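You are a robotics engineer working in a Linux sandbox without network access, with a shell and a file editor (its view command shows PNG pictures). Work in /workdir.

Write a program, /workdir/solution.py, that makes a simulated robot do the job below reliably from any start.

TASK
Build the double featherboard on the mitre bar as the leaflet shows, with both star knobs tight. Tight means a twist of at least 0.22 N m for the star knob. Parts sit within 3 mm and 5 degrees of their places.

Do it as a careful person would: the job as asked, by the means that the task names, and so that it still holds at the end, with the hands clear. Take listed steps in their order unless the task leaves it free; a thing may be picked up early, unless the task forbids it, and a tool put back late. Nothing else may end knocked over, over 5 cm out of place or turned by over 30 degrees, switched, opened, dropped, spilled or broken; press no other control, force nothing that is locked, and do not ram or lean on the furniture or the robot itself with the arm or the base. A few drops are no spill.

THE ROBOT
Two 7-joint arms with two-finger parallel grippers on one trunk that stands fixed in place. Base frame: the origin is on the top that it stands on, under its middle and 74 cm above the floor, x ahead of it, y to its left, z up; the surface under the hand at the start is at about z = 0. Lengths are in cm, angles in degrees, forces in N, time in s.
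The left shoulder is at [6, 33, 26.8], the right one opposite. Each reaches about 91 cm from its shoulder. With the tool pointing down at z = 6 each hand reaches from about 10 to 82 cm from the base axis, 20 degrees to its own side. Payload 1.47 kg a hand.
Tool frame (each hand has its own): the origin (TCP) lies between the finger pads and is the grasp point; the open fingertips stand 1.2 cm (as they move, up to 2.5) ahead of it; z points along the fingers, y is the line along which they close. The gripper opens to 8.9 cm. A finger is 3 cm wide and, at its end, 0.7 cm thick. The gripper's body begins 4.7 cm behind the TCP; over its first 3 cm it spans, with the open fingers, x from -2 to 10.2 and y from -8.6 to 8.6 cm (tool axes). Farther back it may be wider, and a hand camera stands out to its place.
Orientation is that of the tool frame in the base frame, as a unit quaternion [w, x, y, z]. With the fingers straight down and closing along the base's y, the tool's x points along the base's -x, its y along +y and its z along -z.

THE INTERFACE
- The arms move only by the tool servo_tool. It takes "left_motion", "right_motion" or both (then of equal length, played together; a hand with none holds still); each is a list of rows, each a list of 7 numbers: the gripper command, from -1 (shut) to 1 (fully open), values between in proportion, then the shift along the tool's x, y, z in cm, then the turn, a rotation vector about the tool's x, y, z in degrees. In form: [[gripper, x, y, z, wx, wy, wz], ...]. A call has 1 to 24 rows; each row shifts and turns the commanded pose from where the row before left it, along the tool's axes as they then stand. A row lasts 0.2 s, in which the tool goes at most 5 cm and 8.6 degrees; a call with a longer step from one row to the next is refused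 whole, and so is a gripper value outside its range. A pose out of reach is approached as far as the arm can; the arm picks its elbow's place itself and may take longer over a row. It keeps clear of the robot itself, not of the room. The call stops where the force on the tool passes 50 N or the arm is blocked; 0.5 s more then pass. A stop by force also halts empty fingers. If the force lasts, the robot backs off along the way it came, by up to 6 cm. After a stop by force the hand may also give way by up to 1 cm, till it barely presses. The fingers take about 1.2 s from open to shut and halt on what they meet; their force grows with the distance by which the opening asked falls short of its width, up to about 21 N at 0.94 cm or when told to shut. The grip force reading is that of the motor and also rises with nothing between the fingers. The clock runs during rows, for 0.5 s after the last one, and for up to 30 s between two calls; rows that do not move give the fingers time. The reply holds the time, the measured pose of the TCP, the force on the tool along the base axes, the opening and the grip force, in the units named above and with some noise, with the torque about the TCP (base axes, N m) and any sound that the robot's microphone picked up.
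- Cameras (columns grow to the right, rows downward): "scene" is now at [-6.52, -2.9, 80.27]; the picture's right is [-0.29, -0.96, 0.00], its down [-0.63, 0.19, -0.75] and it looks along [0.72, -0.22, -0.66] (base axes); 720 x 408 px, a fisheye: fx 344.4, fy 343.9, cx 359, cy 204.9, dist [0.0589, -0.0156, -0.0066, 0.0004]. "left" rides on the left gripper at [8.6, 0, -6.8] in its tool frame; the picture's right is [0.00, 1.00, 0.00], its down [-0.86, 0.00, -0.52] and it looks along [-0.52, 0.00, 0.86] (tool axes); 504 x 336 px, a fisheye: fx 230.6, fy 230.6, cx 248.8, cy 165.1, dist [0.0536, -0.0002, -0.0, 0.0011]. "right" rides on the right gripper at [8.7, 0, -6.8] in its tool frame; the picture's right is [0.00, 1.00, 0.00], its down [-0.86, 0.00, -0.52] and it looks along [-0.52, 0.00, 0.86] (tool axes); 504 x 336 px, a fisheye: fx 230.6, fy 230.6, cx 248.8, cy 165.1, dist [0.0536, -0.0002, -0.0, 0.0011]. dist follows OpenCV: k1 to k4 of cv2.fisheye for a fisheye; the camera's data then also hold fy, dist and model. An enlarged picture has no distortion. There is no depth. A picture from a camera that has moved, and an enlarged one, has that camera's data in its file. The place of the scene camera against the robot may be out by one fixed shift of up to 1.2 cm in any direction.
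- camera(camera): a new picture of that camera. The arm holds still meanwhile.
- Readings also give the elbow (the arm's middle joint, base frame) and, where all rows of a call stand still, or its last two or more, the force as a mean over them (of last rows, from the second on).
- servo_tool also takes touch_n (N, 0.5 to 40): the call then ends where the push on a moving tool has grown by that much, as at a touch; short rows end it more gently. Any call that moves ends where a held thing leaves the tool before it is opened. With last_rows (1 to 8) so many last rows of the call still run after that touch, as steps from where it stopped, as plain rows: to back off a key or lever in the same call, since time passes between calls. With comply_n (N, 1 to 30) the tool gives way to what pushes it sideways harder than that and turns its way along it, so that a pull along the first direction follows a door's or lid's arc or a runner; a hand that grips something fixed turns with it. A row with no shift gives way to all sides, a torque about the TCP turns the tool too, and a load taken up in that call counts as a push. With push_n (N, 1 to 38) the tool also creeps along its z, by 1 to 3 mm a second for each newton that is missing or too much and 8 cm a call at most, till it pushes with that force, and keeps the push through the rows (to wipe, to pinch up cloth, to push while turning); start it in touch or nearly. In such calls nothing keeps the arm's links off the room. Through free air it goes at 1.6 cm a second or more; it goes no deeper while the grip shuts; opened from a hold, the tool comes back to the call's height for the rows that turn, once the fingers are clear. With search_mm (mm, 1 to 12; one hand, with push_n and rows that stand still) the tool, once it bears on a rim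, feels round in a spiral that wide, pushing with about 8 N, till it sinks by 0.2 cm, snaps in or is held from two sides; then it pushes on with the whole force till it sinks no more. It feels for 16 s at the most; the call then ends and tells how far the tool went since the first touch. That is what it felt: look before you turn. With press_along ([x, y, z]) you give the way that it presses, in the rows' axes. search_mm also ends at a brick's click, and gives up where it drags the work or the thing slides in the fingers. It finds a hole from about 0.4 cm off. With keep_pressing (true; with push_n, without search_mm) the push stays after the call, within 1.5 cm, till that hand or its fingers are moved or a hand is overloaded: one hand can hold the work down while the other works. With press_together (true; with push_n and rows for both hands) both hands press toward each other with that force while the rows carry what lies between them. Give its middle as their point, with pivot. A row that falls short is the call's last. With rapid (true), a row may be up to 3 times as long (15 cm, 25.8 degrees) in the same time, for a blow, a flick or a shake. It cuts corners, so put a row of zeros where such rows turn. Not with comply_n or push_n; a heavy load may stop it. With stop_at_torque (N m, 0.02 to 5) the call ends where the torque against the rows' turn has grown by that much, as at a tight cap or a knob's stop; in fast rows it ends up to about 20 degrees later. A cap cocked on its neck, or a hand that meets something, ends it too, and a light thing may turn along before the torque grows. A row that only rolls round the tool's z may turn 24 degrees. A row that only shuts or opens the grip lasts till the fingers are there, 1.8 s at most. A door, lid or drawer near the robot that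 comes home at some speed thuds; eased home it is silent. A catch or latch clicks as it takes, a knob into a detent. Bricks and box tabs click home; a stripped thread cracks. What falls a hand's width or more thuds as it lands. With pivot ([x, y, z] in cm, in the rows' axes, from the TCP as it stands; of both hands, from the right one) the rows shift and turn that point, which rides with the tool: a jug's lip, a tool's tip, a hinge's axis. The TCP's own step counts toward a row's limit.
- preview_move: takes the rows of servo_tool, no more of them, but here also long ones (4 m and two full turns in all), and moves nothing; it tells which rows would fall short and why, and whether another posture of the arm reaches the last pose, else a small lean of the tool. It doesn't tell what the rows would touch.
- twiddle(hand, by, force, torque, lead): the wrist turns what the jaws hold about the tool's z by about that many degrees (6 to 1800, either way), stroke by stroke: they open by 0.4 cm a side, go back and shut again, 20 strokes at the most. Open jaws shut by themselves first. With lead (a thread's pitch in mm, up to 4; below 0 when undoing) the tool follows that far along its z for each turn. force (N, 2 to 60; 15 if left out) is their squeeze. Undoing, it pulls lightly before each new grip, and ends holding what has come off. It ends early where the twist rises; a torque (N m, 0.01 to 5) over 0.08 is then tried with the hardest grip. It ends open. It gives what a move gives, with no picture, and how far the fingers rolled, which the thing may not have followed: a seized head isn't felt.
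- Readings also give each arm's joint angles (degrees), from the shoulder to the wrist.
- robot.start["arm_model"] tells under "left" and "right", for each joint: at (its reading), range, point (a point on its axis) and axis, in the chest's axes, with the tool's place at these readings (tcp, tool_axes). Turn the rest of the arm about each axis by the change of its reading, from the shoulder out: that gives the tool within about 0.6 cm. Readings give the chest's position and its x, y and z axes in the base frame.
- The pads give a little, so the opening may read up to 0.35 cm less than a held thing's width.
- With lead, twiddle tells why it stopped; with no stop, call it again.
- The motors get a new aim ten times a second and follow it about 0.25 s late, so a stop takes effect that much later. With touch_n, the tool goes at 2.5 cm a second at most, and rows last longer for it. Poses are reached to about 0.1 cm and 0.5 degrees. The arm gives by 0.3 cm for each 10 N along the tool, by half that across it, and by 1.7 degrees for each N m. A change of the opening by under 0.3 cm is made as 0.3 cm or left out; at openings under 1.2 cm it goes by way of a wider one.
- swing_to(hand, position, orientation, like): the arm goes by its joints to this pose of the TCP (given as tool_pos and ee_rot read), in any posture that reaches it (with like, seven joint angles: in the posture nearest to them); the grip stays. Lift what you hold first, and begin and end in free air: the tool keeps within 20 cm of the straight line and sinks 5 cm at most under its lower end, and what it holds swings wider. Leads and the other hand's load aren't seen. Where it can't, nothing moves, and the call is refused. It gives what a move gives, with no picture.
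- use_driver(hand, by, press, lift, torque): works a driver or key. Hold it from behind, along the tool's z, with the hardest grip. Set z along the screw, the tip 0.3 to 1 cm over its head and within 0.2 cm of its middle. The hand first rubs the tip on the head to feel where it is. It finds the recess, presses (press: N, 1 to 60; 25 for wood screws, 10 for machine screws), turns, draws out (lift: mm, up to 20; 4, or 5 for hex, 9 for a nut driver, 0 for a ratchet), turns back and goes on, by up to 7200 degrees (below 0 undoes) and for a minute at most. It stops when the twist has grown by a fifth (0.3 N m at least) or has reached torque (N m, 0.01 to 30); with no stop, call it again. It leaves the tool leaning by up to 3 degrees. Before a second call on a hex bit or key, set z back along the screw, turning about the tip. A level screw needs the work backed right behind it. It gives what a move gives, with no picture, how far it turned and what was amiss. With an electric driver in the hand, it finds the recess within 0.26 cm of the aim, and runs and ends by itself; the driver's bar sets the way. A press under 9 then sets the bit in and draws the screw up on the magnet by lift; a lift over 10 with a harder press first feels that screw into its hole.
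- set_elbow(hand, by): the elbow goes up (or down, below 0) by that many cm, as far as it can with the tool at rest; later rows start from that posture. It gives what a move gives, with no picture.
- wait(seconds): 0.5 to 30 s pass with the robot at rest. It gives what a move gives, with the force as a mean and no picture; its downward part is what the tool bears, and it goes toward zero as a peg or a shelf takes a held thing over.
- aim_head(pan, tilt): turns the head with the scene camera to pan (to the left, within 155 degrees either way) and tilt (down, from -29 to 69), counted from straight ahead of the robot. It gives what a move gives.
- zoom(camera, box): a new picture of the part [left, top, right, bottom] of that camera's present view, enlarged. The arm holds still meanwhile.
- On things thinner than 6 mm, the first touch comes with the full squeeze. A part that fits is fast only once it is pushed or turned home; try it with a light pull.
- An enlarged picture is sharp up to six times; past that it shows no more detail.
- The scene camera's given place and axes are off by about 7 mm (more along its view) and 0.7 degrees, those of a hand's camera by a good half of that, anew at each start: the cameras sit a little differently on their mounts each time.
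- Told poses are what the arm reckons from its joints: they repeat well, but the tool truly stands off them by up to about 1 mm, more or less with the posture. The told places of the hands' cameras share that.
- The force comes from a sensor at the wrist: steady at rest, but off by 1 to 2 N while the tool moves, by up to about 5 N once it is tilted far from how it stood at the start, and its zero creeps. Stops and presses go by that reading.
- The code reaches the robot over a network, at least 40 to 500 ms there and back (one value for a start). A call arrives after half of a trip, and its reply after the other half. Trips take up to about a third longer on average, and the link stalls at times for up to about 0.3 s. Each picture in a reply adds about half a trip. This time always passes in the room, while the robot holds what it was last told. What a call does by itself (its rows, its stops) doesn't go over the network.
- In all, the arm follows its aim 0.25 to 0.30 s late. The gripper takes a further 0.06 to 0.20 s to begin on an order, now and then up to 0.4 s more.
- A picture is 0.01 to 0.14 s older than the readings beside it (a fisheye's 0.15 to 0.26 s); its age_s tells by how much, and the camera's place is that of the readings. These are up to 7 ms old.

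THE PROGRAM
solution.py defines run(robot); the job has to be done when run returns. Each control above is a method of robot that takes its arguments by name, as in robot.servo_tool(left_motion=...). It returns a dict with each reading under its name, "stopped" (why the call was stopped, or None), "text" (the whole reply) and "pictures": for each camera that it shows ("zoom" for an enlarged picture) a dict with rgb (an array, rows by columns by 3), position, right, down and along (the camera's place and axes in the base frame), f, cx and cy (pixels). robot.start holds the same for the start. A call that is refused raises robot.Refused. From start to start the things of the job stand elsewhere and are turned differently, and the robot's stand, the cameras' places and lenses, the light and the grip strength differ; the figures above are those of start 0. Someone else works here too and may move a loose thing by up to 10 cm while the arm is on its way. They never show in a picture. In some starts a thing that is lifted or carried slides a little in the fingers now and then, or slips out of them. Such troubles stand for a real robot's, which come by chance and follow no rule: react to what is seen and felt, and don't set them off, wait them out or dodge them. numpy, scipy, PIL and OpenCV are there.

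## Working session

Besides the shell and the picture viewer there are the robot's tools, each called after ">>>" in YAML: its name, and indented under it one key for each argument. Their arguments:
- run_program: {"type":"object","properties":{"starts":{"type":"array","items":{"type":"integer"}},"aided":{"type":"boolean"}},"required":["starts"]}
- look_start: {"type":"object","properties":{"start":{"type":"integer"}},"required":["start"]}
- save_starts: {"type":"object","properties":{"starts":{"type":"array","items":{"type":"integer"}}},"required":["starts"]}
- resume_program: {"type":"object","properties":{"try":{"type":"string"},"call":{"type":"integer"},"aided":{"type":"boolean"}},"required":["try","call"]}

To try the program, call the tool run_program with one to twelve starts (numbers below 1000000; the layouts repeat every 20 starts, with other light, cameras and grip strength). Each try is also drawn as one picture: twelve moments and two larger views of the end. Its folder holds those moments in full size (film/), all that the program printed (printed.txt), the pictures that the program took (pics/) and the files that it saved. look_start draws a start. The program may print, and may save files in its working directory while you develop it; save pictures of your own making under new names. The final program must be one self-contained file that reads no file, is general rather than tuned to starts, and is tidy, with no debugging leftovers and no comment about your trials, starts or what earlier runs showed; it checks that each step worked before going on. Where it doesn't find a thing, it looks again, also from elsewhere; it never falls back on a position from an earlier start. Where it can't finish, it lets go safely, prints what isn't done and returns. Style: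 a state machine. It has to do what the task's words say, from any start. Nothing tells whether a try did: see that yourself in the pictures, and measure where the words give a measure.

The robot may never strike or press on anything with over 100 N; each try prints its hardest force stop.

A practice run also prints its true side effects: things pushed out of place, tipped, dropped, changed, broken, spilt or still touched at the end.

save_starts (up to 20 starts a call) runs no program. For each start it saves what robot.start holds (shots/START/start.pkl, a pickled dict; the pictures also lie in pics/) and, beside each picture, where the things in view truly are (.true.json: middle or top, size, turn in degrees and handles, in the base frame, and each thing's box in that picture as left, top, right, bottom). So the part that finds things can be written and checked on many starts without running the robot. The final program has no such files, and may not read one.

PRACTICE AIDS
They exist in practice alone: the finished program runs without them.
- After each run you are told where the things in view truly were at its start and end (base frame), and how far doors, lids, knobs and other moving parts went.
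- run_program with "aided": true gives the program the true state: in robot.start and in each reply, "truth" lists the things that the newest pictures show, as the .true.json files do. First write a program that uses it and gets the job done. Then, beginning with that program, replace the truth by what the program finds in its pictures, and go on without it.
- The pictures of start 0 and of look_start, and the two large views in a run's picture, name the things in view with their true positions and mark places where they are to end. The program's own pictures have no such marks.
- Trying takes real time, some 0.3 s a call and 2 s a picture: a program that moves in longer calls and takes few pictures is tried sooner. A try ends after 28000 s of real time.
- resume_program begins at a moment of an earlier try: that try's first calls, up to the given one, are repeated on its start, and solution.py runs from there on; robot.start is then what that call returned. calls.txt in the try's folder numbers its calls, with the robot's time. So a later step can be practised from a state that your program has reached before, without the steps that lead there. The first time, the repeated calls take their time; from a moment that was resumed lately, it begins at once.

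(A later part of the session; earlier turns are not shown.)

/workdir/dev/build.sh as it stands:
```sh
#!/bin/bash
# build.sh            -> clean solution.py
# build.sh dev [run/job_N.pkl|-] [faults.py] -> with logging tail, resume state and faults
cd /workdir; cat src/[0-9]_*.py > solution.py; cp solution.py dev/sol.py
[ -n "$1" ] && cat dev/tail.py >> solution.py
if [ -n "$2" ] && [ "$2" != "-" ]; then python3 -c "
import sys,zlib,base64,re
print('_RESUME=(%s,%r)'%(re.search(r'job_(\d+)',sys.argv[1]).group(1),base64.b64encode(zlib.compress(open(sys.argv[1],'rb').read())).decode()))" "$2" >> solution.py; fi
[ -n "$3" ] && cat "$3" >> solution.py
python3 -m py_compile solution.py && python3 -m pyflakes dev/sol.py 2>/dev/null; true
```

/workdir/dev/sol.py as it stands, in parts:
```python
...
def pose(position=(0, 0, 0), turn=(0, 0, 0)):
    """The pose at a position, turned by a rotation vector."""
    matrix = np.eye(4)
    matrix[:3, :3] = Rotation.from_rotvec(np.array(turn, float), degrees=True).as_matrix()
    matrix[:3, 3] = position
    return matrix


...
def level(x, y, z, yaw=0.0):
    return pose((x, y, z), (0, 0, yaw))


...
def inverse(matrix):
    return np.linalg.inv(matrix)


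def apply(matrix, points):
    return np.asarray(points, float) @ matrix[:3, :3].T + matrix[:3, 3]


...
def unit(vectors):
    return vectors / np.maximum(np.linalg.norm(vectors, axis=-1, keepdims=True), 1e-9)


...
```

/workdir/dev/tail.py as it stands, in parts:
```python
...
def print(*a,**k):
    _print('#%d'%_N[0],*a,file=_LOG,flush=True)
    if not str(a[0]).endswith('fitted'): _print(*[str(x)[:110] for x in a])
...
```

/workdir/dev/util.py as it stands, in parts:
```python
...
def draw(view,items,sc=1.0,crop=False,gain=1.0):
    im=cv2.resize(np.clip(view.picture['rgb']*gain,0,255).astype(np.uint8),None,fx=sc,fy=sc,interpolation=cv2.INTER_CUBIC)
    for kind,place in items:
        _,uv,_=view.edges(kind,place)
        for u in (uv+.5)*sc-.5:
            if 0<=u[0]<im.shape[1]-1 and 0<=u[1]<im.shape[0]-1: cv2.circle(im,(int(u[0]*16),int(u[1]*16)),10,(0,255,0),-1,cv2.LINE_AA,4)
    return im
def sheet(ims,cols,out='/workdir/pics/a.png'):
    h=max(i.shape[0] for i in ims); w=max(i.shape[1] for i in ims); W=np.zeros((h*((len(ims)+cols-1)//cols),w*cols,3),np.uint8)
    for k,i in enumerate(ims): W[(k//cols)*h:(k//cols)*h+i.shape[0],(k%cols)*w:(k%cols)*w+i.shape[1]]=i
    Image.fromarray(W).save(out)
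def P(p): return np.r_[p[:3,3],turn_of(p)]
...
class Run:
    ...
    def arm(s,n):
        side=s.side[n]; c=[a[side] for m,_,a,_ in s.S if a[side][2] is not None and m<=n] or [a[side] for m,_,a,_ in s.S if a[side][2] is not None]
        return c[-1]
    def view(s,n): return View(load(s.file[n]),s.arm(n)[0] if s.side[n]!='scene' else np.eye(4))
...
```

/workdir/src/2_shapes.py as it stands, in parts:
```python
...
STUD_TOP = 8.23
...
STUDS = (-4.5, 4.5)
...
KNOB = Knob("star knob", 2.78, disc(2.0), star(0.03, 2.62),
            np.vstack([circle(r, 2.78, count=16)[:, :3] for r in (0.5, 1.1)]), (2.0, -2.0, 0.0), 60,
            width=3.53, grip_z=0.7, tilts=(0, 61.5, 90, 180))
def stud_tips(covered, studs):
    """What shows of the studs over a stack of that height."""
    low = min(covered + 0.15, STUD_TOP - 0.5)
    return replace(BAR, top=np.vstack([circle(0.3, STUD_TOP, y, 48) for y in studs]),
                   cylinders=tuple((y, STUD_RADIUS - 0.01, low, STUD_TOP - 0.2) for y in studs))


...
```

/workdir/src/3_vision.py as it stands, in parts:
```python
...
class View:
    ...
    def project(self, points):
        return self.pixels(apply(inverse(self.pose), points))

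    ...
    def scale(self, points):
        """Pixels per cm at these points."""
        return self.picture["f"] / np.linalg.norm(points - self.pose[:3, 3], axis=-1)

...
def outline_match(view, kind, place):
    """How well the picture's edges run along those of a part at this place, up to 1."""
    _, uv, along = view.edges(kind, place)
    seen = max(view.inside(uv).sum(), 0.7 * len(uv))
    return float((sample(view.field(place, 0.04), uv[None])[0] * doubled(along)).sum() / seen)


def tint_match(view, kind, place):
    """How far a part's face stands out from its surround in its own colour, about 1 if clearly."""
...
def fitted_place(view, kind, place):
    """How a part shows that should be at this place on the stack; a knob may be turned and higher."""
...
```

```bash
cd /workdir && cat dev/tail.py dev/flib.py dev/faults.py dev/util.py dev/ed.py
```

```text
# ======== DEV ONLY
import pickle as _pk, io as _io, zlib as _z, base64 as _b64, time as _time
def _fmt(x):
    if isinstance(x,np.ndarray) and x.shape==(4,4):
        r=turn_of(x) if x[2,2]>-0.3 else turn_of(pose(turn=(0,180,0))@x)
        return '<%.2f %.2f %.2f|%.1f %.1f %.1f>'%(*x[:3,3],*r)
    if isinstance(x,Sighting): return '%s%s m%.2f t%.2f'%(x.kind.name[:6],_fmt(x.place),x.match,x.tint)
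    if isinstance(x,(float,np.floating)): return '%.2f'%x
    if isinstance(x,(list,tuple,np.ndarray)): return '['+' '.join(_fmt(v) for v in x)+']'
    return str(x).replace('\n',' | ')
_LOG=open('log.txt','w'); _STATE=[]; _N=[0]; _J=[None]; _print=print
def _note(*things):
    j=_J[0]
    _print('  #%d'%_N[0],*[_fmt(t) for t in things],file=_LOG,flush=True)
    _STATE.append((_N[0],[(t.kind.name,t.place,t.match) if isinstance(t,Sighting) else _fmt(t) if isinstance(t,list) else t for t in things],{a.side:(a.mount,a.camera,a.bar) for a in j.arms},j.arm and j.arm.side))
    _pk.dump(_STATE,open('state.pkl','wb'))
Job.note=lambda self,*t:_note(*t)
def print(*a,**k):
    _print('#%d'%_N[0],*a,file=_LOG,flush=True)
    if not str(a[0]).endswith('fitted'): _print(*[str(x)[:110] for x in a])
_KINDS=[BAR,WALNUT,MAPLE,STRAP,SPACER,WASHER,KNOB]
def _enc(o):
    if isinstance(o,Kind): return ('@k',_KINDS.index(o))
    if isinstance(o,_Spy): return ('@r',)
    if isinstance(o,np.ndarray): return ('@z',o.shape) if o.size>20000 else ('@a',o.tolist())
    if isinstance(o,(np.floating,np.integer)): return o.item()
    if isinstance(o,dict): return ('@d',[(_enc(k),_enc(v)) for k,v in o.items() if k not in('truth','image','smooth','field')])
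    if isinstance(o,(list,tuple)): return [_enc(v) for v in o]
    if isinstance(o,Arm) and _enc.seen.get(id(o)): return ('@arm',o.side)
    if type(o).__name__ in ('Job','Arm','Head','Bench','View','Step','Sighting'):
        _enc.seen[id(o)]=1; return ('@o',type(o).__name__,_enc(o.__dict__))
    return o
def _dec(o,robot,arms):
    if isinstance(o,list): return [_dec(v,robot,arms) for v in o]
    if not isinstance(o,tuple): return o
    if o[0]=='@k': return _KINDS[o[1]]
    if o[0]=='@r': return robot
    if o[0]=='@z': return np.zeros(o[1],np.uint8)
    if o[0]=='@a': return np.array(o[1])
    if o[0]=='@d': return {_dec(k,robot,arms):_dec(v,robot,arms) for k,v in o[1]}
    if o[0]=='@arm': return arms[o[1]]
    x=object.__new__(globals()[o[1]]); x.__dict__.update(_dec(o[2],robot,arms))
    if o[1]=='Arm': arms[x.side]=x
    return x
def _wrap(owner,name,after):
    f=getattr(owner,name) if owner else globals()[name]
    def g(*a,**k):
        r=f(*a,**k); after(r,*a,**k); return r
    g.__name__=name
    if owner: setattr(owner,name,g)
    else: globals()[name]=g
_wrap(Bench,'loose_in',lambda r,*a,**k:_note('loose',k or '',r))
_wrap(Bench,'grasp_for',lambda r,*a:_note('grasp_for',r.tool,r.opening) if tilt_of(r.tool)<178 else None)
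_wrap(Bench,'rest_for',lambda r,*a:_note('rest_for',r))
_wrap(None,'resting_place',lambda r,v,kind,g:_note('resting',r,[outline_match(x,kind,r) for x in v]))
_wrap(None,'fitted_place',lambda r,v,kind,p:_note('verify',inverse(p)@r.place,r.match,'absent:',[_fp(v,s.kind,_J[0].arm.bar@s.place).match for s in _J[0].bench.todo[1:2]]))
_fp=lambda v,k,p,f=fitted_place.__closure__:[c.cell_contents for c in f if getattr(c.cell_contents,'__name__','')=='fitted_place'][0](v,k,p)
_wrap(None,'held_place',lambda r,v,kind,*a:_note('held',_J[0].grip,shifted(r.place,-_J[0].sight_error),r.match,kind.name[:6],'ref' if a[-1]>0.05 else ''))
_wrap(Job,'measure_studs',lambda r,j:_note('studs',j.arm.bar))
_wrap(Job,'sink_to',lambda r,j,*a:_note('sunk',j.held()[2,3],'seat',BOARD_TOP+j.step.seat,r,j.arm.value('ft_force')))
_wrap(Job,'calibrate',lambda r,j:_note('calibrated',j.arm.bar,j.arm.mount))
_wrap(Job,'tighten',lambda r,j:_note('tight',j.turned))
def _state(name):
    f=getattr(Job,name)
    def g(self):
        if name=='choose':
            _enc.seen={}; _pk.dump(_enc(self),open('job_%d.pkl'%_N[0],'wb'))
        _print('#%d'%_N[0],'>',name,self.bench.todo and self.kind.name if name=='choose' else '',file=_LOG,flush=True)
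        hook=_FAULTS.get(name)
        return (hook and hook(self)) or f(self)
    g.__name__=name; setattr(Job,name,g)
for _n in 'find_bar survey choose search approach grasp carry enter miss lower start_thread tighten verify set_down recover finish give_up'.split(): _state(_n)
class _Spy:
    def __init__(s,r): s._r=r; s.start=r.start; s.Refused=r.Refused; s.elbow=0; s.f=open('trace.txt','w')
    def __getattr__(s,n):
        def f(**k):
            r=getattr(s._r,n)(**k); _N[0]+=1
            if 'left_elbow' in r:
                h=k.get('hand') or ('left' if 'left_motion' in k else 'right')
                s.elbow=max(s.elbow,r['left_elbow'][1]) if _N[0]>8 else 0
                _print(_N[0],n,h,r['t'],r[h+'_tool_pos'],'F',r[h+'_ft_force'],'T',r[h+'_wrist_torque'],'w',r[h+'_gripper_width'],'e',r[h+'_elbow'][1],'j4',r[h+'_joint angles'][3],'j7',r[h+'_joint angles'][6],'g',r[h+'_finger_force'],(r['stopped'] or '')[:160],[l[:200] for l in r['text'].split('\n') if not l.startswith(('t:','left_','right_','chest','head pan','stopped')) and 'joints allow' not in l] or '',file=s.f,flush=True)
            else: _print(_N[0],n,k,file=s.f,flush=True)
            if 'truth' in r and n=='zoom': _print('   truth',[(t['name'],t['centre'],t['yaw'],t['tilt']) for t in r['truth'] if 'board' not in t['name']],file=s.f,flush=True)
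            return r
        return f
_FAULTS={}; _RESUME=None
def run(robot):
    s=_Spy(robot)
    if _RESUME:
        _N[0]=_RESUME[0]; j=_dec(_pk.loads(_z.decompress(_b64.b64decode(_RESUME[1]))),s,{}); Job.find_bar=Job.choose
        for a in j.arms: a.__dict__.setdefault('bumps',0)
        j.bench.__dict__.update({k:v for k,v in Bench().__dict__.items() if k not in j.bench.__dict__})
    else: j=Job(s)
    _J[0]=j; j.run(); print('max left elbow y',s.elbow)
def _stop_after(n):
    _FAULTS['choose']=lambda j: j.finish if len(j.bench.fitted)>=n else None
_PLAN={}   # fitted count -> list of faults, one per attempt
def _next(j,kinds):
    q=_PLAN.get(len(j.bench.fitted),[])
    return q.pop(0) if q and q[0][0] in kinds else None
def _carry(j):
    f=_next(j,('drop',))
    if f:
        _,xy,height,turn=f; arm=j.arm
        j.convey(shifted(arm.aim,1.5*UP),3.0); j.lift_to(max(height,6.3),8.0)
        h=j.held(); goal=apply(j.bench.bar,(*xy,0)) if xy else h[:3,3]
        t=nudged(arm.aim,np.r_[goal[:2]-h[:2,3],0,0,0,0])
        t=t@pose(turn=turn); t=shifted(t,(max(height,6.3)-j.kind.lowest(t@j.grip))*UP); j.convey(t,8.0)
        j.convey(shifted(t,(height-j.kind.lowest(t@j.grip))*UP),4.0)
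        arm.jaws(arm.opening+1.0); arm.rest(3); arm.move(shifted(arm.aim,4*UP),6.0); arm.jaws(0.0); _note('FORCED DROP'); j.check_hold()
_FAULTS['carry']=_carry
_BIAS=[None]
def _enter(j):
    if _BIAS[0] is not None: j.arm.bar=shifted(j.arm.bar,-_BIAS[0]); _BIAS[0]=None
    f=_next(j,('bias','fall'))
    if f:
        _BIAS[0]=np.r_[f[1],0.0]; j.arm.bar=shifted(j.arm.bar,_BIAS[0]); _note('FORCED',f)
        if f[0]=='fall':
            j.bring_over(STUD_TIP+1.0,3.0); j.arm.bar=shifted(j.arm.bar,-_BIAS[0]); _BIAS[0]=None
            j.arm.jaws(j.arm.opening+1.0); j.arm.rest(3); j.arm.move(shifted(j.arm.aim,4*UP),6.0); j.arm.jaws(0.0); j.check_hold()
_FAULTS['enter']=_enter
def _unbias(j):
    if _BIAS[0] is not None: j.arm.bar=shifted(j.arm.bar,-_BIAS[0]); _BIAS[0]=None
_FAULTS['verify']=_unbias; _FAULTS['tighten']=_unbias
_PLAN.update({4:[('drop',(11.5,1.0),9.0,(0,0,8))],5:[('drop',(-2,16),6.3,(0,0,0))],6:[('drop',None,5.0,(0,0,0))]})
_stop_after(7)
import json,glob,sys,numpy as np,cv2
from PIL import Image
sys.path.insert(0,'/workdir/dev')
from sol import *
np.set_printoptions(precision=3,suppress=True,linewidth=160)
def load(f):
    f=f[:-4] if f.endswith('.png') else f
    d=json.load(open(f+'.json')); d['rgb']=np.array(Image.open(f+'.png').convert('RGB')); return d
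def draw(view,items,sc=1.0,crop=False,gain=1.0):
    im=cv2.resize(np.clip(view.picture['rgb']*gain,0,255).astype(np.uint8),None,fx=sc,fy=sc,interpolation=cv2.INTER_CUBIC)
    for kind,place in items:
        _,uv,_=view.edges(kind,place)
        for u in (uv+.5)*sc-.5:
            if 0<=u[0]<im.shape[1]-1 and 0<=u[1]<im.shape[0]-1: cv2.circle(im,(int(u[0]*16),int(u[1]*16)),10,(0,255,0),-1,cv2.LINE_AA,4)
    return im
def sheet(ims,cols,out='/workdir/pics/a.png'):
    h=max(i.shape[0] for i in ims); w=max(i.shape[1] for i in ims); W=np.zeros((h*((len(ims)+cols-1)//cols),w*cols,3),np.uint8)
    for k,i in enumerate(ims): W[(k//cols)*h:(k//cols)*h+i.shape[0],(k%cols)*w:(k%cols)*w+i.shape[1]]=i
    Image.fromarray(W).save(out)
def P(p): return np.r_[p[:3,3],turn_of(p)]
import pickle,re
class Run:
    def __init__(s,name):
        s.R=glob.glob('/workdir/runs/'+name+'*')[0]+'/'
        calls=[int(l.split()[0]) for l in open(s.R+'trace.txt') if re.match(r'\d+ zoom',l)]
        files=sorted(glob.glob(s.R+'pics/*_zoom.png'),key=lambda f:int(f.split('/')[-1].split('_')[0]))
        s.file=dict(zip(calls,files[-len(calls):])); s.S=pickle.load(open(s.R+'state.pkl','rb'))
        s.side={int(l.split()[0]):re.search(r"'camera': '(\w+)'",l).group(1) for l in open(s.R+'trace.txt') if re.match(r'\d+ zoom',l)}
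    def arm(s,n):
        side=s.side[n]; c=[a[side] for m,_,a,_ in s.S if a[side][2] is not None and m<=n] or [a[side] for m,_,a,_ in s.S if a[side][2] is not None]
        return c[-1]
    def view(s,n): return View(load(s.file[n]),s.arm(n)[0] if s.side[n]!='scene' else np.eye(4))
    def tool(s,n): return s.view(n).told@inverse(s.arm(n)[1])
    def notes(s,key): return [(n,th) for n,th,_,_ in s.S if th[0]==key]

def sub(path, pairs):
    path='/workdir/src/'+path
    s=open(path).read()
    for a,b in pairs:
        assert s.count(a)==1,(a,s.count(a))
        s=s.replace(a,b)
    open(path,'w').write(s)
def between(path,a,b,new):
    path='/workdir/src/'+path
    s=open(path).read(); assert s.count(a)==1,a; i=s.index(a); j=s.index(b,i); open(path,'w').write(s[:i]+new+s[j:])
```

```bash
cd /workdir && dev/build.sh dev && wc -l solution.py
```

```text
1667 solution.py
```

>>> run_program:
  starts: [14,3]
  aided: true

```text
start 14: the program ran to its end; ended at 990 s after 388 calls; force stops 0; side effects: none; picture: runs/019_start14/film.png
truly, at the start (base frame, cm): walnut comb middle [41.7, 11.3, 2.8], turned -86.0 degrees; maple comb middle [41.7, -37.8, 2.8], turned -93.0 degrees; clamp strap middle [40.5, -13.0, 3.2], turned -90.0 degrees; spacer middle [31.5, 7.0, 3.1], turned -90.0 degrees; thick washer middle [25.0, 7.0, 3.3], turned -90.0 degrees; spacer middle [31.5, 13.0, 3.1], turned -90.0 degrees; thick washer middle [25.0, 13.0, 3.3], turned -90.0 degrees; star knob middle [29.5, -33.0, 3.4], turned -90.0 degrees; star knob middle [29.5, -40.5, 3.4], turned -90.0 degrees; featherboard kit board middle [34.5, -13.0, 1.8], turned -90.0 degrees; mitre bar middle [28.5, -13.0, 6.1], turned -90.0 degrees; featherboard leaflet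 middle [63.4, -14.9, 13.3], turned -92.0 degrees
truly, at the end (base frame, cm): walnut comb middle [29.7, -13.8, 3.7], turned -89.0 degrees; maple comb middle [29.7, -13.7, 7.5], turned -89.0 degrees; clamp strap middle [28.5, -13.0, 8.7], turned -89.0 degrees; spacer middle [28.6, -17.5, 5.6], turned -90.0 degrees; thick washer middle [28.6, -17.4, 9.2], turned -89.0 degrees; spacer middle [28.5, -8.5, 5.6], turned -89.0 degrees; thick washer middle [28.4, -8.5, 9.2], turned -88.0 degrees; star knob middle [28.4, -8.5, 10.8], turned 106.0 degrees; star knob middle [28.6, -17.5, 10.8], turned 105.0 degrees; mitre bar middle [28.5, -13.0, 6.1], turned -89.0 degrees; featherboard kit board middle [34.5, -13.0, 1.8], turned -90.0 degrees; featherboard leaflet middle [63.4, -14.9, 13.3], turned -92.0 degrees
the featherboard is built
max left elbow y 31.69

start 3: the program ran to its end; ended at 828 s after 381 calls; force stops 0; side effects: none; picture: runs/019_start3/film.png
truly, at the start (base frame, cm): walnut comb middle [41.8, 31.3, 2.8], turned -86.0 degrees; maple comb middle [41.7, -17.9, 2.8], turned -93.0 degrees; clamp strap middle [40.5, 7.0, 3.2], turned -90.0 degrees; spacer middle [31.5, 27.0, 3.1], turned -90.0 degrees; thick washer middle [25.0, 27.0, 3.3], turned -90.0 degrees; spacer middle [31.5, 33.0, 3.1], turned -90.0 degrees; thick washer middle [25.0, 33.0, 3.3], turned -90.0 degrees; star knob middle [29.5, -13.0, 3.4], turned -90.0 degrees; star knob middle [29.5, -20.5, 3.4], turned -90.0 degrees; featherboard leaflet middle [62.8, 8.5, 13.3], turned -90.0 degrees; featherboard kit board middle [34.5, 7.0, 1.8], turned -90.0 degrees; mitre bar middle [28.5, 7.0, 6.1], turned -90.0 degrees
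truly, at the end (base frame, cm): walnut comb middle [29.7, 6.3, 3.7], turned -89.0 degrees; maple comb middle [29.7, 6.2, 7.5], turned -89.0 degrees; clamp strap middle [28.5, 7.1, 8.7], turned -89.0 degrees; spacer middle [28.5, 2.5, 5.6], turned -89.0 degrees; thick washer middle [28.5, 2.5, 9.2], turned -111.0 degrees; spacer middle [28.5, 11.5, 5.6], turned -77.0 degrees; thick washer middle [28.4, 11.5, 9.2], turned -65.0 degrees; star knob middle [28.4, 11.5, 10.8], turned 108.0 degrees; star knob middle [28.6, 2.5, 10.8], turned 104.0 degrees; mitre bar middle [28.5, 7.0, 6.1], turned -89.0 degrees; featherboard kit board middle [34.5, 7.0, 1.8], turned -90.0 degrees; featherboard leaflet middle [62.8, 8.5, 13.3], turned -90.0 degrees
the maple comb does not lie as it seemed
the maple comb has moved
the featherboard is built
max left elbow y 33.41
```

```bash
cd /workdir; grep -v "^#[0-9]* > \(calibrate\|choose\|approach\|grasp\|carry\|lower\|enter\|verify\)" runs/019_start14/log.txt | cut -c1-170 | grep -v "loose\|resting\|studs\|calibrated"; echo; grep -n "twiddle" runs/019_start14/trace.txt | cut -c1-420
```

```text
#0 > find_bar 
#41 > survey 
  #63 held <0.01 1.18 2.30|0.0 -0.0 -90.0> <0.01 1.16 2.32|-0.2 -0.3 -90.2> 0.93 walnut ref
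  #70 held <0.01 1.16 2.30|-0.2 -0.3 -90.2> <0.01 1.16 2.32|-0.0 -0.4 -90.2> 0.93 walnut 
  #72 sunk 9.47 seat 2.93 False [-0.10 0.00 -0.60]
  #73 sunk 3.39 seat 2.93 False [-0.20 0.00 -0.90]
  #74 sunk 2.93 seat 2.93 True [-0.10 0.20 0.00]
  #81 verify <-0.02 -0.07 -0.04|0.0 0.0 -0.1> 0.83 absent: [0.14]
#81 walnut comb fitted
  #94 held <0.01 -0.03 2.78|-0.0 -0.1 -89.8> <-0.01 -0.02 2.78|-0.4 0.1 -89.8> 0.88 spacer ref
  #101 held <0.01 -0.02 2.78|-0.4 0.1 -89.8> <-0.00 -0.02 2.79|-0.5 0.2 -89.8> 0.81 spacer 
  #103 sunk 9.38 seat 4.53 False [-0.10 -0.40 -0.20]
  #104 sunk 4.93 seat 4.53 False [0.10 0.00 -0.10]
  #105 sunk 4.55 seat 4.53 True [-0.20 0.10 0.50]
  #112 verify <0.10 -0.00 -0.02|0.0 0.0 -0.0> 0.68 absent: [0.00]
#112 spacer fitted
  #125 held <-0.06 0.02 2.76|-0.1 0.0 -89.8> <-0.08 -0.01 2.80|-0.3 0.4 -89.8> 0.88 spacer ref
  #132 held <-0.06 -0.01 2.76|-0.3 0.4 -89.8> <-0.07 -0.01 2.76|-0.4 0.4 -89.8> 0.85 spacer 
  #134 sunk 9.41 seat 4.53 False [0.10 -0.20 -0.20]
  #135 sunk 4.90 seat 4.53 False [0.00 0.10 -0.40]
  #136 sunk 4.55 seat 4.53 True [0.00 0.00 0.20]
  #143 verify <0.04 0.01 -0.01|0.0 0.0 -0.0> 0.68 absent: [0.08]
#143 spacer fitted
  #162 held <-0.00 -1.21 2.30|0.1 -0.3 90.1> <0.00 -1.17 2.39|-0.1 -0.6 89.9> 0.96 maple  ref
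  #169 held <-0.00 -1.17 2.30|-0.1 -0.6 89.9> <-0.01 -1.17 2.31|-0.0 -0.8 89.9> 0.93 maple  
  #171 sunk 9.47 seat 6.73 False [0.00 -0.20 -0.70]
  #172 sunk 7.11 seat 6.73 False [1.00 0.20 -0.90]
  #173 sunk 6.77 seat 6.73 True [0.10 -0.10 0.40]
  #180 verify <-0.11 0.01 -0.04|0.0 0.0 -0.2> 0.87 absent: [0.05]
#180 maple comb fitted
  #194 held <-0.01 0.06 2.17|0.1 0.1 90.0> <0.03 0.03 2.25|0.2 0.1 89.6> 0.91 clamp  ref
  #199 held <-0.01 0.03 2.17|0.2 0.1 89.6> <-0.02 0.02 2.18|-0.1 0.3 89.6> 0.86 clamp  
  #201 sunk 9.45 seat 8.33 False [0.20 0.10 -0.50]
  #202 sunk 9.13 seat 8.33 False [0.40 0.20 -0.50]
  #203 sunk 8.73 seat 8.33 True [0.30 0.00 0.20]
  #208 verify <-0.07 -0.02 -0.03|0.0 0.0 -0.2> 0.80 absent: [0.28]
#208 clamp strap fitted
  #228 held <-0.03 -0.01 2.04|0.1 -0.1 -89.7> <-0.08 -0.01 2.07|0.6 0.3 -89.7> 0.82 thick  ref
  #235 held <-0.03 -0.01 2.04|0.6 0.3 -89.7> <-0.04 -0.00 2.03|0.8 0.5 -89.7> 0.79 thick  
  #237 sunk 9.98 seat 9.13 True [-0.70 0.60 -0.50]
#237 > miss 
  #240 held <-0.04 -0.00 2.03|0.8 0.5 -89.7> <-0.04 -0.01 2.04|0.8 0.6 -89.7> 0.77 thick  
  #242 sunk 10.05 seat 9.13 True [-0.40 0.30 -0.20]
#242 > miss 
  #245 held <-0.04 -0.01 2.04|0.8 0.6 -89.7> <-0.04 -0.01 2.04|0.8 0.7 -89.7> 0.76 thick  
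  #247 sunk 10.15 seat 9.13 True [0.10 0.20 0.10]
#247 > miss 
  #250 held <-0.04 -0.01 2.04|0.8 0.7 -89.7> <-0.04 -0.01 2.05|0.9 0.7 -89.7> 0.74 thick  
  #252 sunk 10.14 seat 9.13 True [-0.20 0.10 0.10]
#252 > miss 
  #255 held <-0.04 -0.01 2.05|0.9 0.7 -89.7> <-0.04 -0.00 2.04|1.0 0.7 -89.7> 0.79 thick  
  #257 sunk 9.43 seat 9.13 False [0.10 -0.30 0.30]
  #258 sunk 9.34 seat 9.13 True [0.20 0.10 0.20]
  #265 verify <-0.01 0.16 -0.03|0.0 0.0 0.0> 0.82 absent: [0.00]
#265 thick washer fitted
  #279 held <-0.04 -0.02 2.09|0.1 -0.1 -90.0> <-0.08 -0.01 2.11|-0.2 -0.2 -90.0> 0.82 thick  ref
  #286 held <-0.04 -0.01 2.09|-0.2 -0.2 -90.0> <-0.04 -0.01 2.09|-0.4 -0.3 -90.0> 0.85 thick  
  #288 sunk 9.44 seat 9.13 False [0.20 0.00 -0.60]
  #289 sunk 9.32 seat 9.13 True [0.10 0.40 -0.10]
  #296 verify <0.02 0.02 -0.03|0.0 0.0 -0.0> 0.64 absent: [0.00]
#296 thick washer fitted
  #315 held <0.03 0.07 3.08|0.1 -0.1 90.2> <0.12 0.02 3.08|0.4 -0.8 90.2> 0.79 star k ref
  #322 held <0.03 0.02 3.08|0.4 -0.8 90.2> <0.02 0.03 3.08|0.2 -1.1 90.5> 0.77 star k 
  #324 sunk 10.16 seat 9.43 True [-0.10 0.20 0.30]
#324 > start_thread 
#332 > tighten 
  #337 tight 1749.00
  #345 verify <-0.05 -0.05 0.01|0.0 0.0 16.4> 0.86 absent: [0.00]
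#345 star knob fitted
  #358 held <-0.02 -0.03 3.14|-0.1 -0.0 90.0> <0.02 0.04 3.12|-0.3 -0.1 89.4> 0.82 star k ref
  #365 held <-0.02 0.04 3.14|-0.3 -0.1 89.4> <-0.03 0.03 3.13|-0.9 -0.2 88.8> 0.81 star k 
  #367 sunk 10.14 seat 9.43 True [0.40 0.50 0.80]
#367 > start_thread 
#373 > tighten 
  #378 tight 1769.00
  #386 verify <0.01 -0.03 0.08|0.0 0.0 14.6> 0.85 absent: []
#386 star knob fitted
#386 > finish 
#388 the featherboard is built
#388 max left elbow y 31.69

406:336 twiddle right 693.6 [28.6, -8.34, 13.02] F [0.3, 0.0, 0.1] T [0.0, 0.04, 0.01] w 5.2 e -24.7 j4 150.2 j7 169.1 g 0.0  ['fingers rolled: 950.0', 'strokes: 6']
407:337 twiddle right 765.4 [28.71, -8.43, 12.9] F [0.1, 0.3, 0.3] T [-0.04, 0.01, 0.02] w 5.2 e -31.89 j4 151.7 j7 48.9 g 0.0 the twist at the wrist rose to the torque asked for ['fingers rolled: 799.0', 'strokes: 7']
453:377 twiddle right 900.5 [28.44, -17.4, 12.88] F [0.5, 0.1, 0.1] T [0.0, 0.07, 0.03] w 5.2 e -23.18 j4 160.4 j7 173.9 g 0.0  ['fingers rolled: 970.0', 'strokes: 6']
454:378 twiddle right 972.7 [28.47, -17.46, 12.84] F [0.5, 0.3, 0.2] T [-0.04, 0.08, 0.03] w 5.2 e -34.49 j4 163.3 j7 36.7 g 0.1 the twist at the wrist rose to the torque asked for ['fingers rolled: 799.0', 'strokes: 7']
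```

View /workdir/runs/019_start14/film.png

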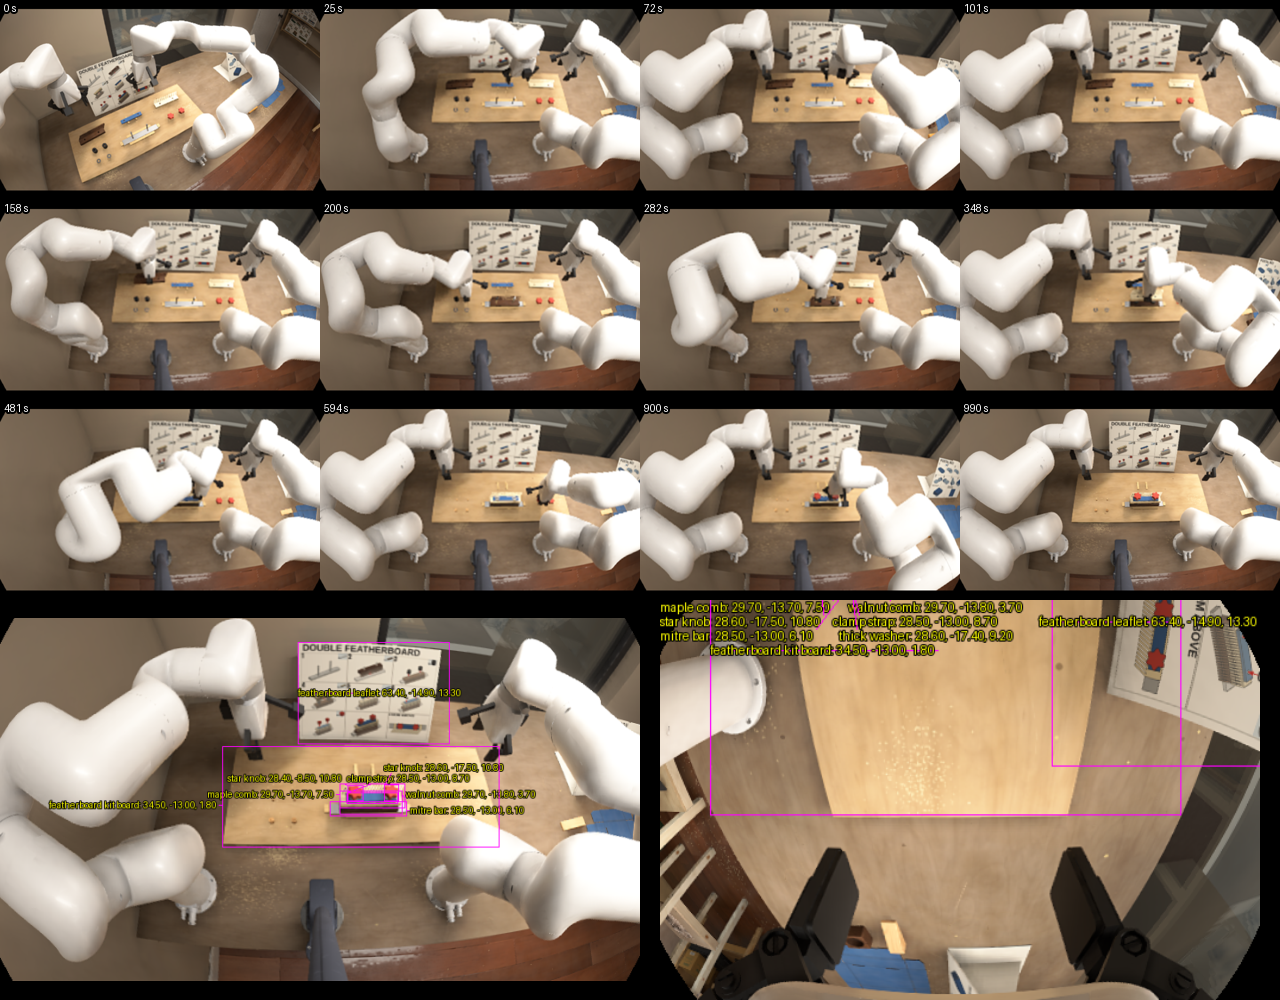

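```bash
cd /workdir && grep "studs\|calibrated\|fitted\|miss" runs/019_start14/log.txt | cut -c1-150; echo; grep "studs\|calibrated\|fitted\|miss\|verify <\|maple\|loose" runs/019_start3/log.txt | grep -v "held\|choose" | cut -c1-150
```

```text
  #22 calibrated <28.55 -13.03 2.00|0.0 0.0 -0.1> <0.14 0.14 -0.09|-0.1 0.0 0.3>
  #41 calibrated <28.57 -12.94 2.00|0.0 0.0 -0.2> <0.18 -0.25 0.07|-0.7 -0.3 0.4>
  #41 calibrated <28.57 -12.94 2.00|0.0 0.0 -0.2> <0.18 -0.25 0.07|-0.7 -0.3 0.4>
  #51 studs <28.54 -13.03 2.00|0.0 0.0 -0.1>
#81 walnut comb fitted
  #82 studs <28.52 -13.04 2.00|0.0 0.0 -0.1>
#112 spacer fitted
  #113 studs <28.55 -13.06 2.00|0.0 0.0 -0.1>
#143 spacer fitted
  #144 studs <28.56 -13.08 2.00|0.0 0.0 -0.1>
  #150 studs <28.59 -12.97 2.00|0.0 0.0 -0.1>
#180 maple comb fitted
  #181 studs <28.52 -12.97 2.00|0.0 0.0 -0.3>
#208 clamp strap fitted
  #209 studs <28.53 -12.95 2.00|0.0 0.0 -0.3>
  #215 studs <28.49 -13.06 2.00|0.0 0.0 -0.1>
#237 > miss 
#242 > miss 
#247 > miss 
#252 > miss 
#265 thick washer fitted
  #266 studs <28.49 -12.99 2.00|0.0 0.0 -0.2>
#296 thick washer fitted
  #297 studs <28.51 -12.99 2.00|0.0 0.0 -0.2>
  #303 studs <28.57 -12.90 2.00|0.0 0.0 -0.3>
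#345 star knob fitted
  #346 studs <28.63 -12.94 2.00|0.0 0.0 -0.2>
#386 star knob fitted

  #22 calibrated <28.53 6.95 2.00|0.0 0.0 0.0> <0.27 0.25 -0.75|-0.2 0.4 -0.3>
  #41 calibrated <28.52 6.94 2.00|0.0 0.0 -0.0> <0.74 -0.25 0.26|0.0 -0.1 0.3>
  #41 calibrated <28.52 6.94 2.00|0.0 0.0 -0.0> <0.74 -0.25 0.26|0.0 -0.1 0.3>
  #47 loose  [clamp <40.53 6.97 2.77|0.0 0.0 -0.1> m1.01 t1.15 maple <40.50 -16.92 1.99|0.0 0.0 -3.1> m0.93 t2.09 star k<29.50 -12.95 1.98|0.0 0.0 -0.
  #47 loose  [spacer<31.53 32.90 1.99|0.0 0.0 0.0> m0.94 t0.96 clamp <41.02 7.09 2.02|0.0 0.0 179.9> m0.89 t1.17 spacer<31.52 26.91 1.99|0.0 0.0 0.0> 
  #51 studs <28.52 6.96 2.00|0.0 0.0 -0.1>
  #55 loose  [walnut<40.51 31.91 1.96|0.0 0.0 3.9> m0.96 t0.81]
  #81 verify <0.01 0.04 -0.03|0.0 0.0 0.1> 0.84 absent: [0.11]
#81 walnut comb fitted
  #82 studs <28.52 7.02 2.00|0.0 0.0 0.0>
  #86 loose  [spacer<31.49 26.99 2.01|0.0 0.0 0.0> m0.93 t0.80]
  #112 verify <-0.03 0.06 -0.02|0.0 0.0 -0.0> 0.68 absent: [0.00]
#112 spacer fitted
  #113 studs <28.53 7.07 2.00|0.0 0.0 -0.1>
  #117 loose  [spacer<31.50 32.93 2.01|0.0 0.0 0.0> m0.91 t0.79]
  #143 verify <0.07 0.04 0.00|0.0 0.0 0.0> 0.64 absent: [0.08]
#143 spacer fitted
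  #144 studs <28.52 7.08 2.00|0.0 0.0 -0.2>
  #150 studs <28.53 7.09 2.00|0.0 0.0 -0.1>
  #154 loose  [maple <40.44 -17.11 1.99|0.0 0.0 -3.2> m0.98 t1.96]
#158 the maple comb does not lie as it seemed
  #162 loose  []
  #162 loose {'fallen': True} []
  #163 loose  [maple <44.70 -21.52 1.98|0.0 0.0 -3.3> m0.91 t1.60]
#163 the maple comb has moved
  #166 loose  [maple <44.79 -21.53 1.99|0.0 0.0 -3.4> m0.97 t1.71]
  #192 verify <0.01 -0.02 -0.01|0.0 0.0 0.3> 0.82 absent: [0.09]
#192 maple comb fitted
  #193 studs <28.52 7.10 2.00|0.0 0.0 -0.1>
  #199 studs <28.52 7.07 2.00|0.0 0.0 -0.1>
  #203 loose  [clamp <40.54 6.95 2.81|0.0 0.0 -0.0> m0.96 t1.18]
  #225 verify <0.05 0.04 -0.05|0.0 0.0 -0.1> 0.84 absent: [0.35]
#225 clamp strap fitted
  #226 studs <28.53 7.07 2.00|0.0 0.0 -0.1>
  #230 loose  [thick <25.00 27.00 3.10|0.0 0.0 0.0> m0.93 t1.23]
  #256 verify <0.05 -0.05 -0.05|0.0 0.0 -0.0> 0.79 absent: [0.00]
#256 thick washer fitted
  #257 studs <28.54 7.05 2.00|0.0 0.0 -0.1>
  #261 loose  [thick <25.03 32.98 3.10|0.0 0.0 0.0> m0.98 t1.35]
  #287 verify <-0.01 0.07 -0.01|0.0 0.0 -0.0> 0.62 absent: [0.00]
#287 thick washer fitted
  #288 studs <28.53 7.04 2.00|0.0 0.0 -0.1>
  #294 studs <28.53 7.07 2.00|0.0 0.0 -0.1>
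  #298 loose  [star k<29.45 -13.10 1.97|0.0 0.0 -0.1> m0.92 t1.08]
  #336 verify <-0.04 -0.07 0.24|0.0 0.0 18.2> 0.54 absent: [0.00]
#336 star knob fitted
  #337 studs <28.54 6.93 2.00|0.0 0.0 -0.1>
  #341 loose  [star k<29.42 -20.62 1.93|0.0 0.0 -0.1> m0.92 t1.39]
  #379 verify <0.02 -0.02 -0.00|0.0 0.0 13.5> 0.81 absent: []
#379 star knob fitted
```

```bash
cd /workdir/dev && cat > t_stud.py <<'E'
from util import *
ims=[]
for name,ns in (('019_start14',(144,215,266,303)),('019_start3',(144,226,257,337))):
    R=Run(name)
    for n in ns:
        v=R.view(n); bar=R.arm(n)[2]
        tips=stud_tips(7.9,STUDS)
        im=draw(v,[(tips,bar)],sc=3)
        for y in STUDS:
            u=((v.project(apply(bar,(0,y,STUD_TOP-0.3)))+.5)*3).astype(int)
            p=np.pad(im,((200,200),(200,200),(0,0)))
            ims.append(p[u[1]+200-110:u[1]+200+110,u[0]+200-110:u[0]+200+110])
        print(n,v.scale(apply(bar,[(0,y,STUD_TOP) for y in STUDS])), unit(apply(bar,[(0,y,STUD_TOP) for y in STUDS])-v.pose[:3,3]).ravel())
sheet(ims,4)
E
python3 t_stud.py
```

```text
144 [54.753 40.133] [ 0.012  0.303 -0.953  0.01   0.716 -0.698]
215 [55.107 40.308] [ 0.003  0.31  -0.951  0.003  0.719 -0.696]
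266 [55.131 40.259] [ 0.007  0.315 -0.949  0.007  0.721 -0.693]
303 [40.433 55.889] [-0.009 -0.728 -0.686 -0.009 -0.319 -0.948]
144 [54.606 40.589] [ 0.017  0.315 -0.949  0.014  0.709 -0.705]
226 [54.312 40.358] [ 0.021  0.313 -0.95   0.017  0.708 -0.706]
257 [54.251 40.37 ] [ 0.017  0.31  -0.951  0.014  0.707 -0.707]
337 [103.722 144.332] [-0.04  -0.735 -0.677 -0.055 -0.332 -0.942]
```

View /workdir/pics/a.png

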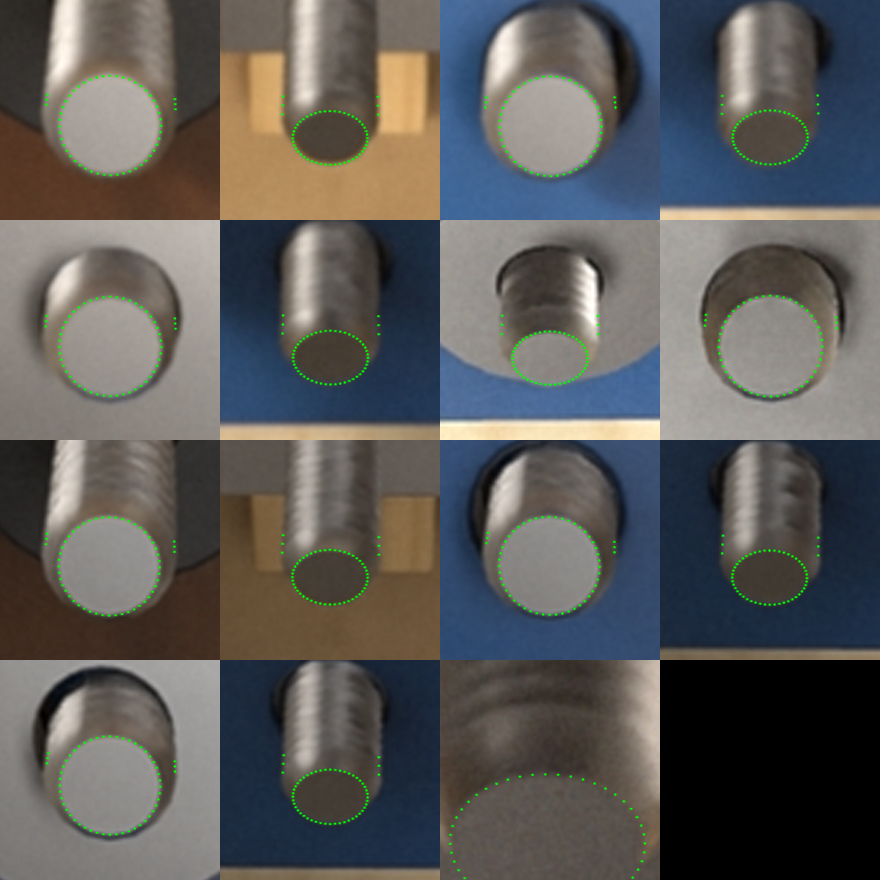

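```bash
cd /workdir/dev && cat > t_k.py <<'E'
from util import *
ims=[]
for name,ns in (('019_start14',((345,4.5),(386,-4.5))),('019_start3',((336,4.5),(379,-4.5)))):
    R=Run(name)
    for n,y in ns:
        v=R.view(n); bar=R.arm(n)[2]
        place=bar@pose((0,y,7.43))
        s=fitted_place(v,KNOB,place)
        print(n,P(inverse(place)@s.place),s.match,[round(max(outline_match(v,KNOB,place@level(0,0,z,yaw)) for yaw in range(0,60,6)),2) for z in (0,.1,.25,.5,.75)], tint_match(v,KNOB,s.place))
        ims.append(draw(v,[(KNOB,s.place)],sc=0.8))
sheet(ims,4)
E
python3 t_k.py
```

```text
345 [-0.054 -0.048  0.013  0.     0.    16.426] 0.8578878568697326 [0.6, 0.66, 0.54, 0.31, 0.24] 1.2633757591247559
386 [ 0.014 -0.033  0.08   0.     0.    14.632] 0.8454319220535239 [0.51, 0.75, 0.34, 0.14, 0.15] 1.4981327056884766
336 [-0.039 -0.067  0.24   0.     0.    18.18 ] 0.5417753404199702 [0.29, 0.35, 0.5, 0.41, 0.27] 1.0578994750976562
379 [ 0.025 -0.02  -0.003  0.     0.    13.53 ] 0.807093331003829 [0.77, 0.51, 0.22, 0.16, 0.16] 1.3976359367370605
```

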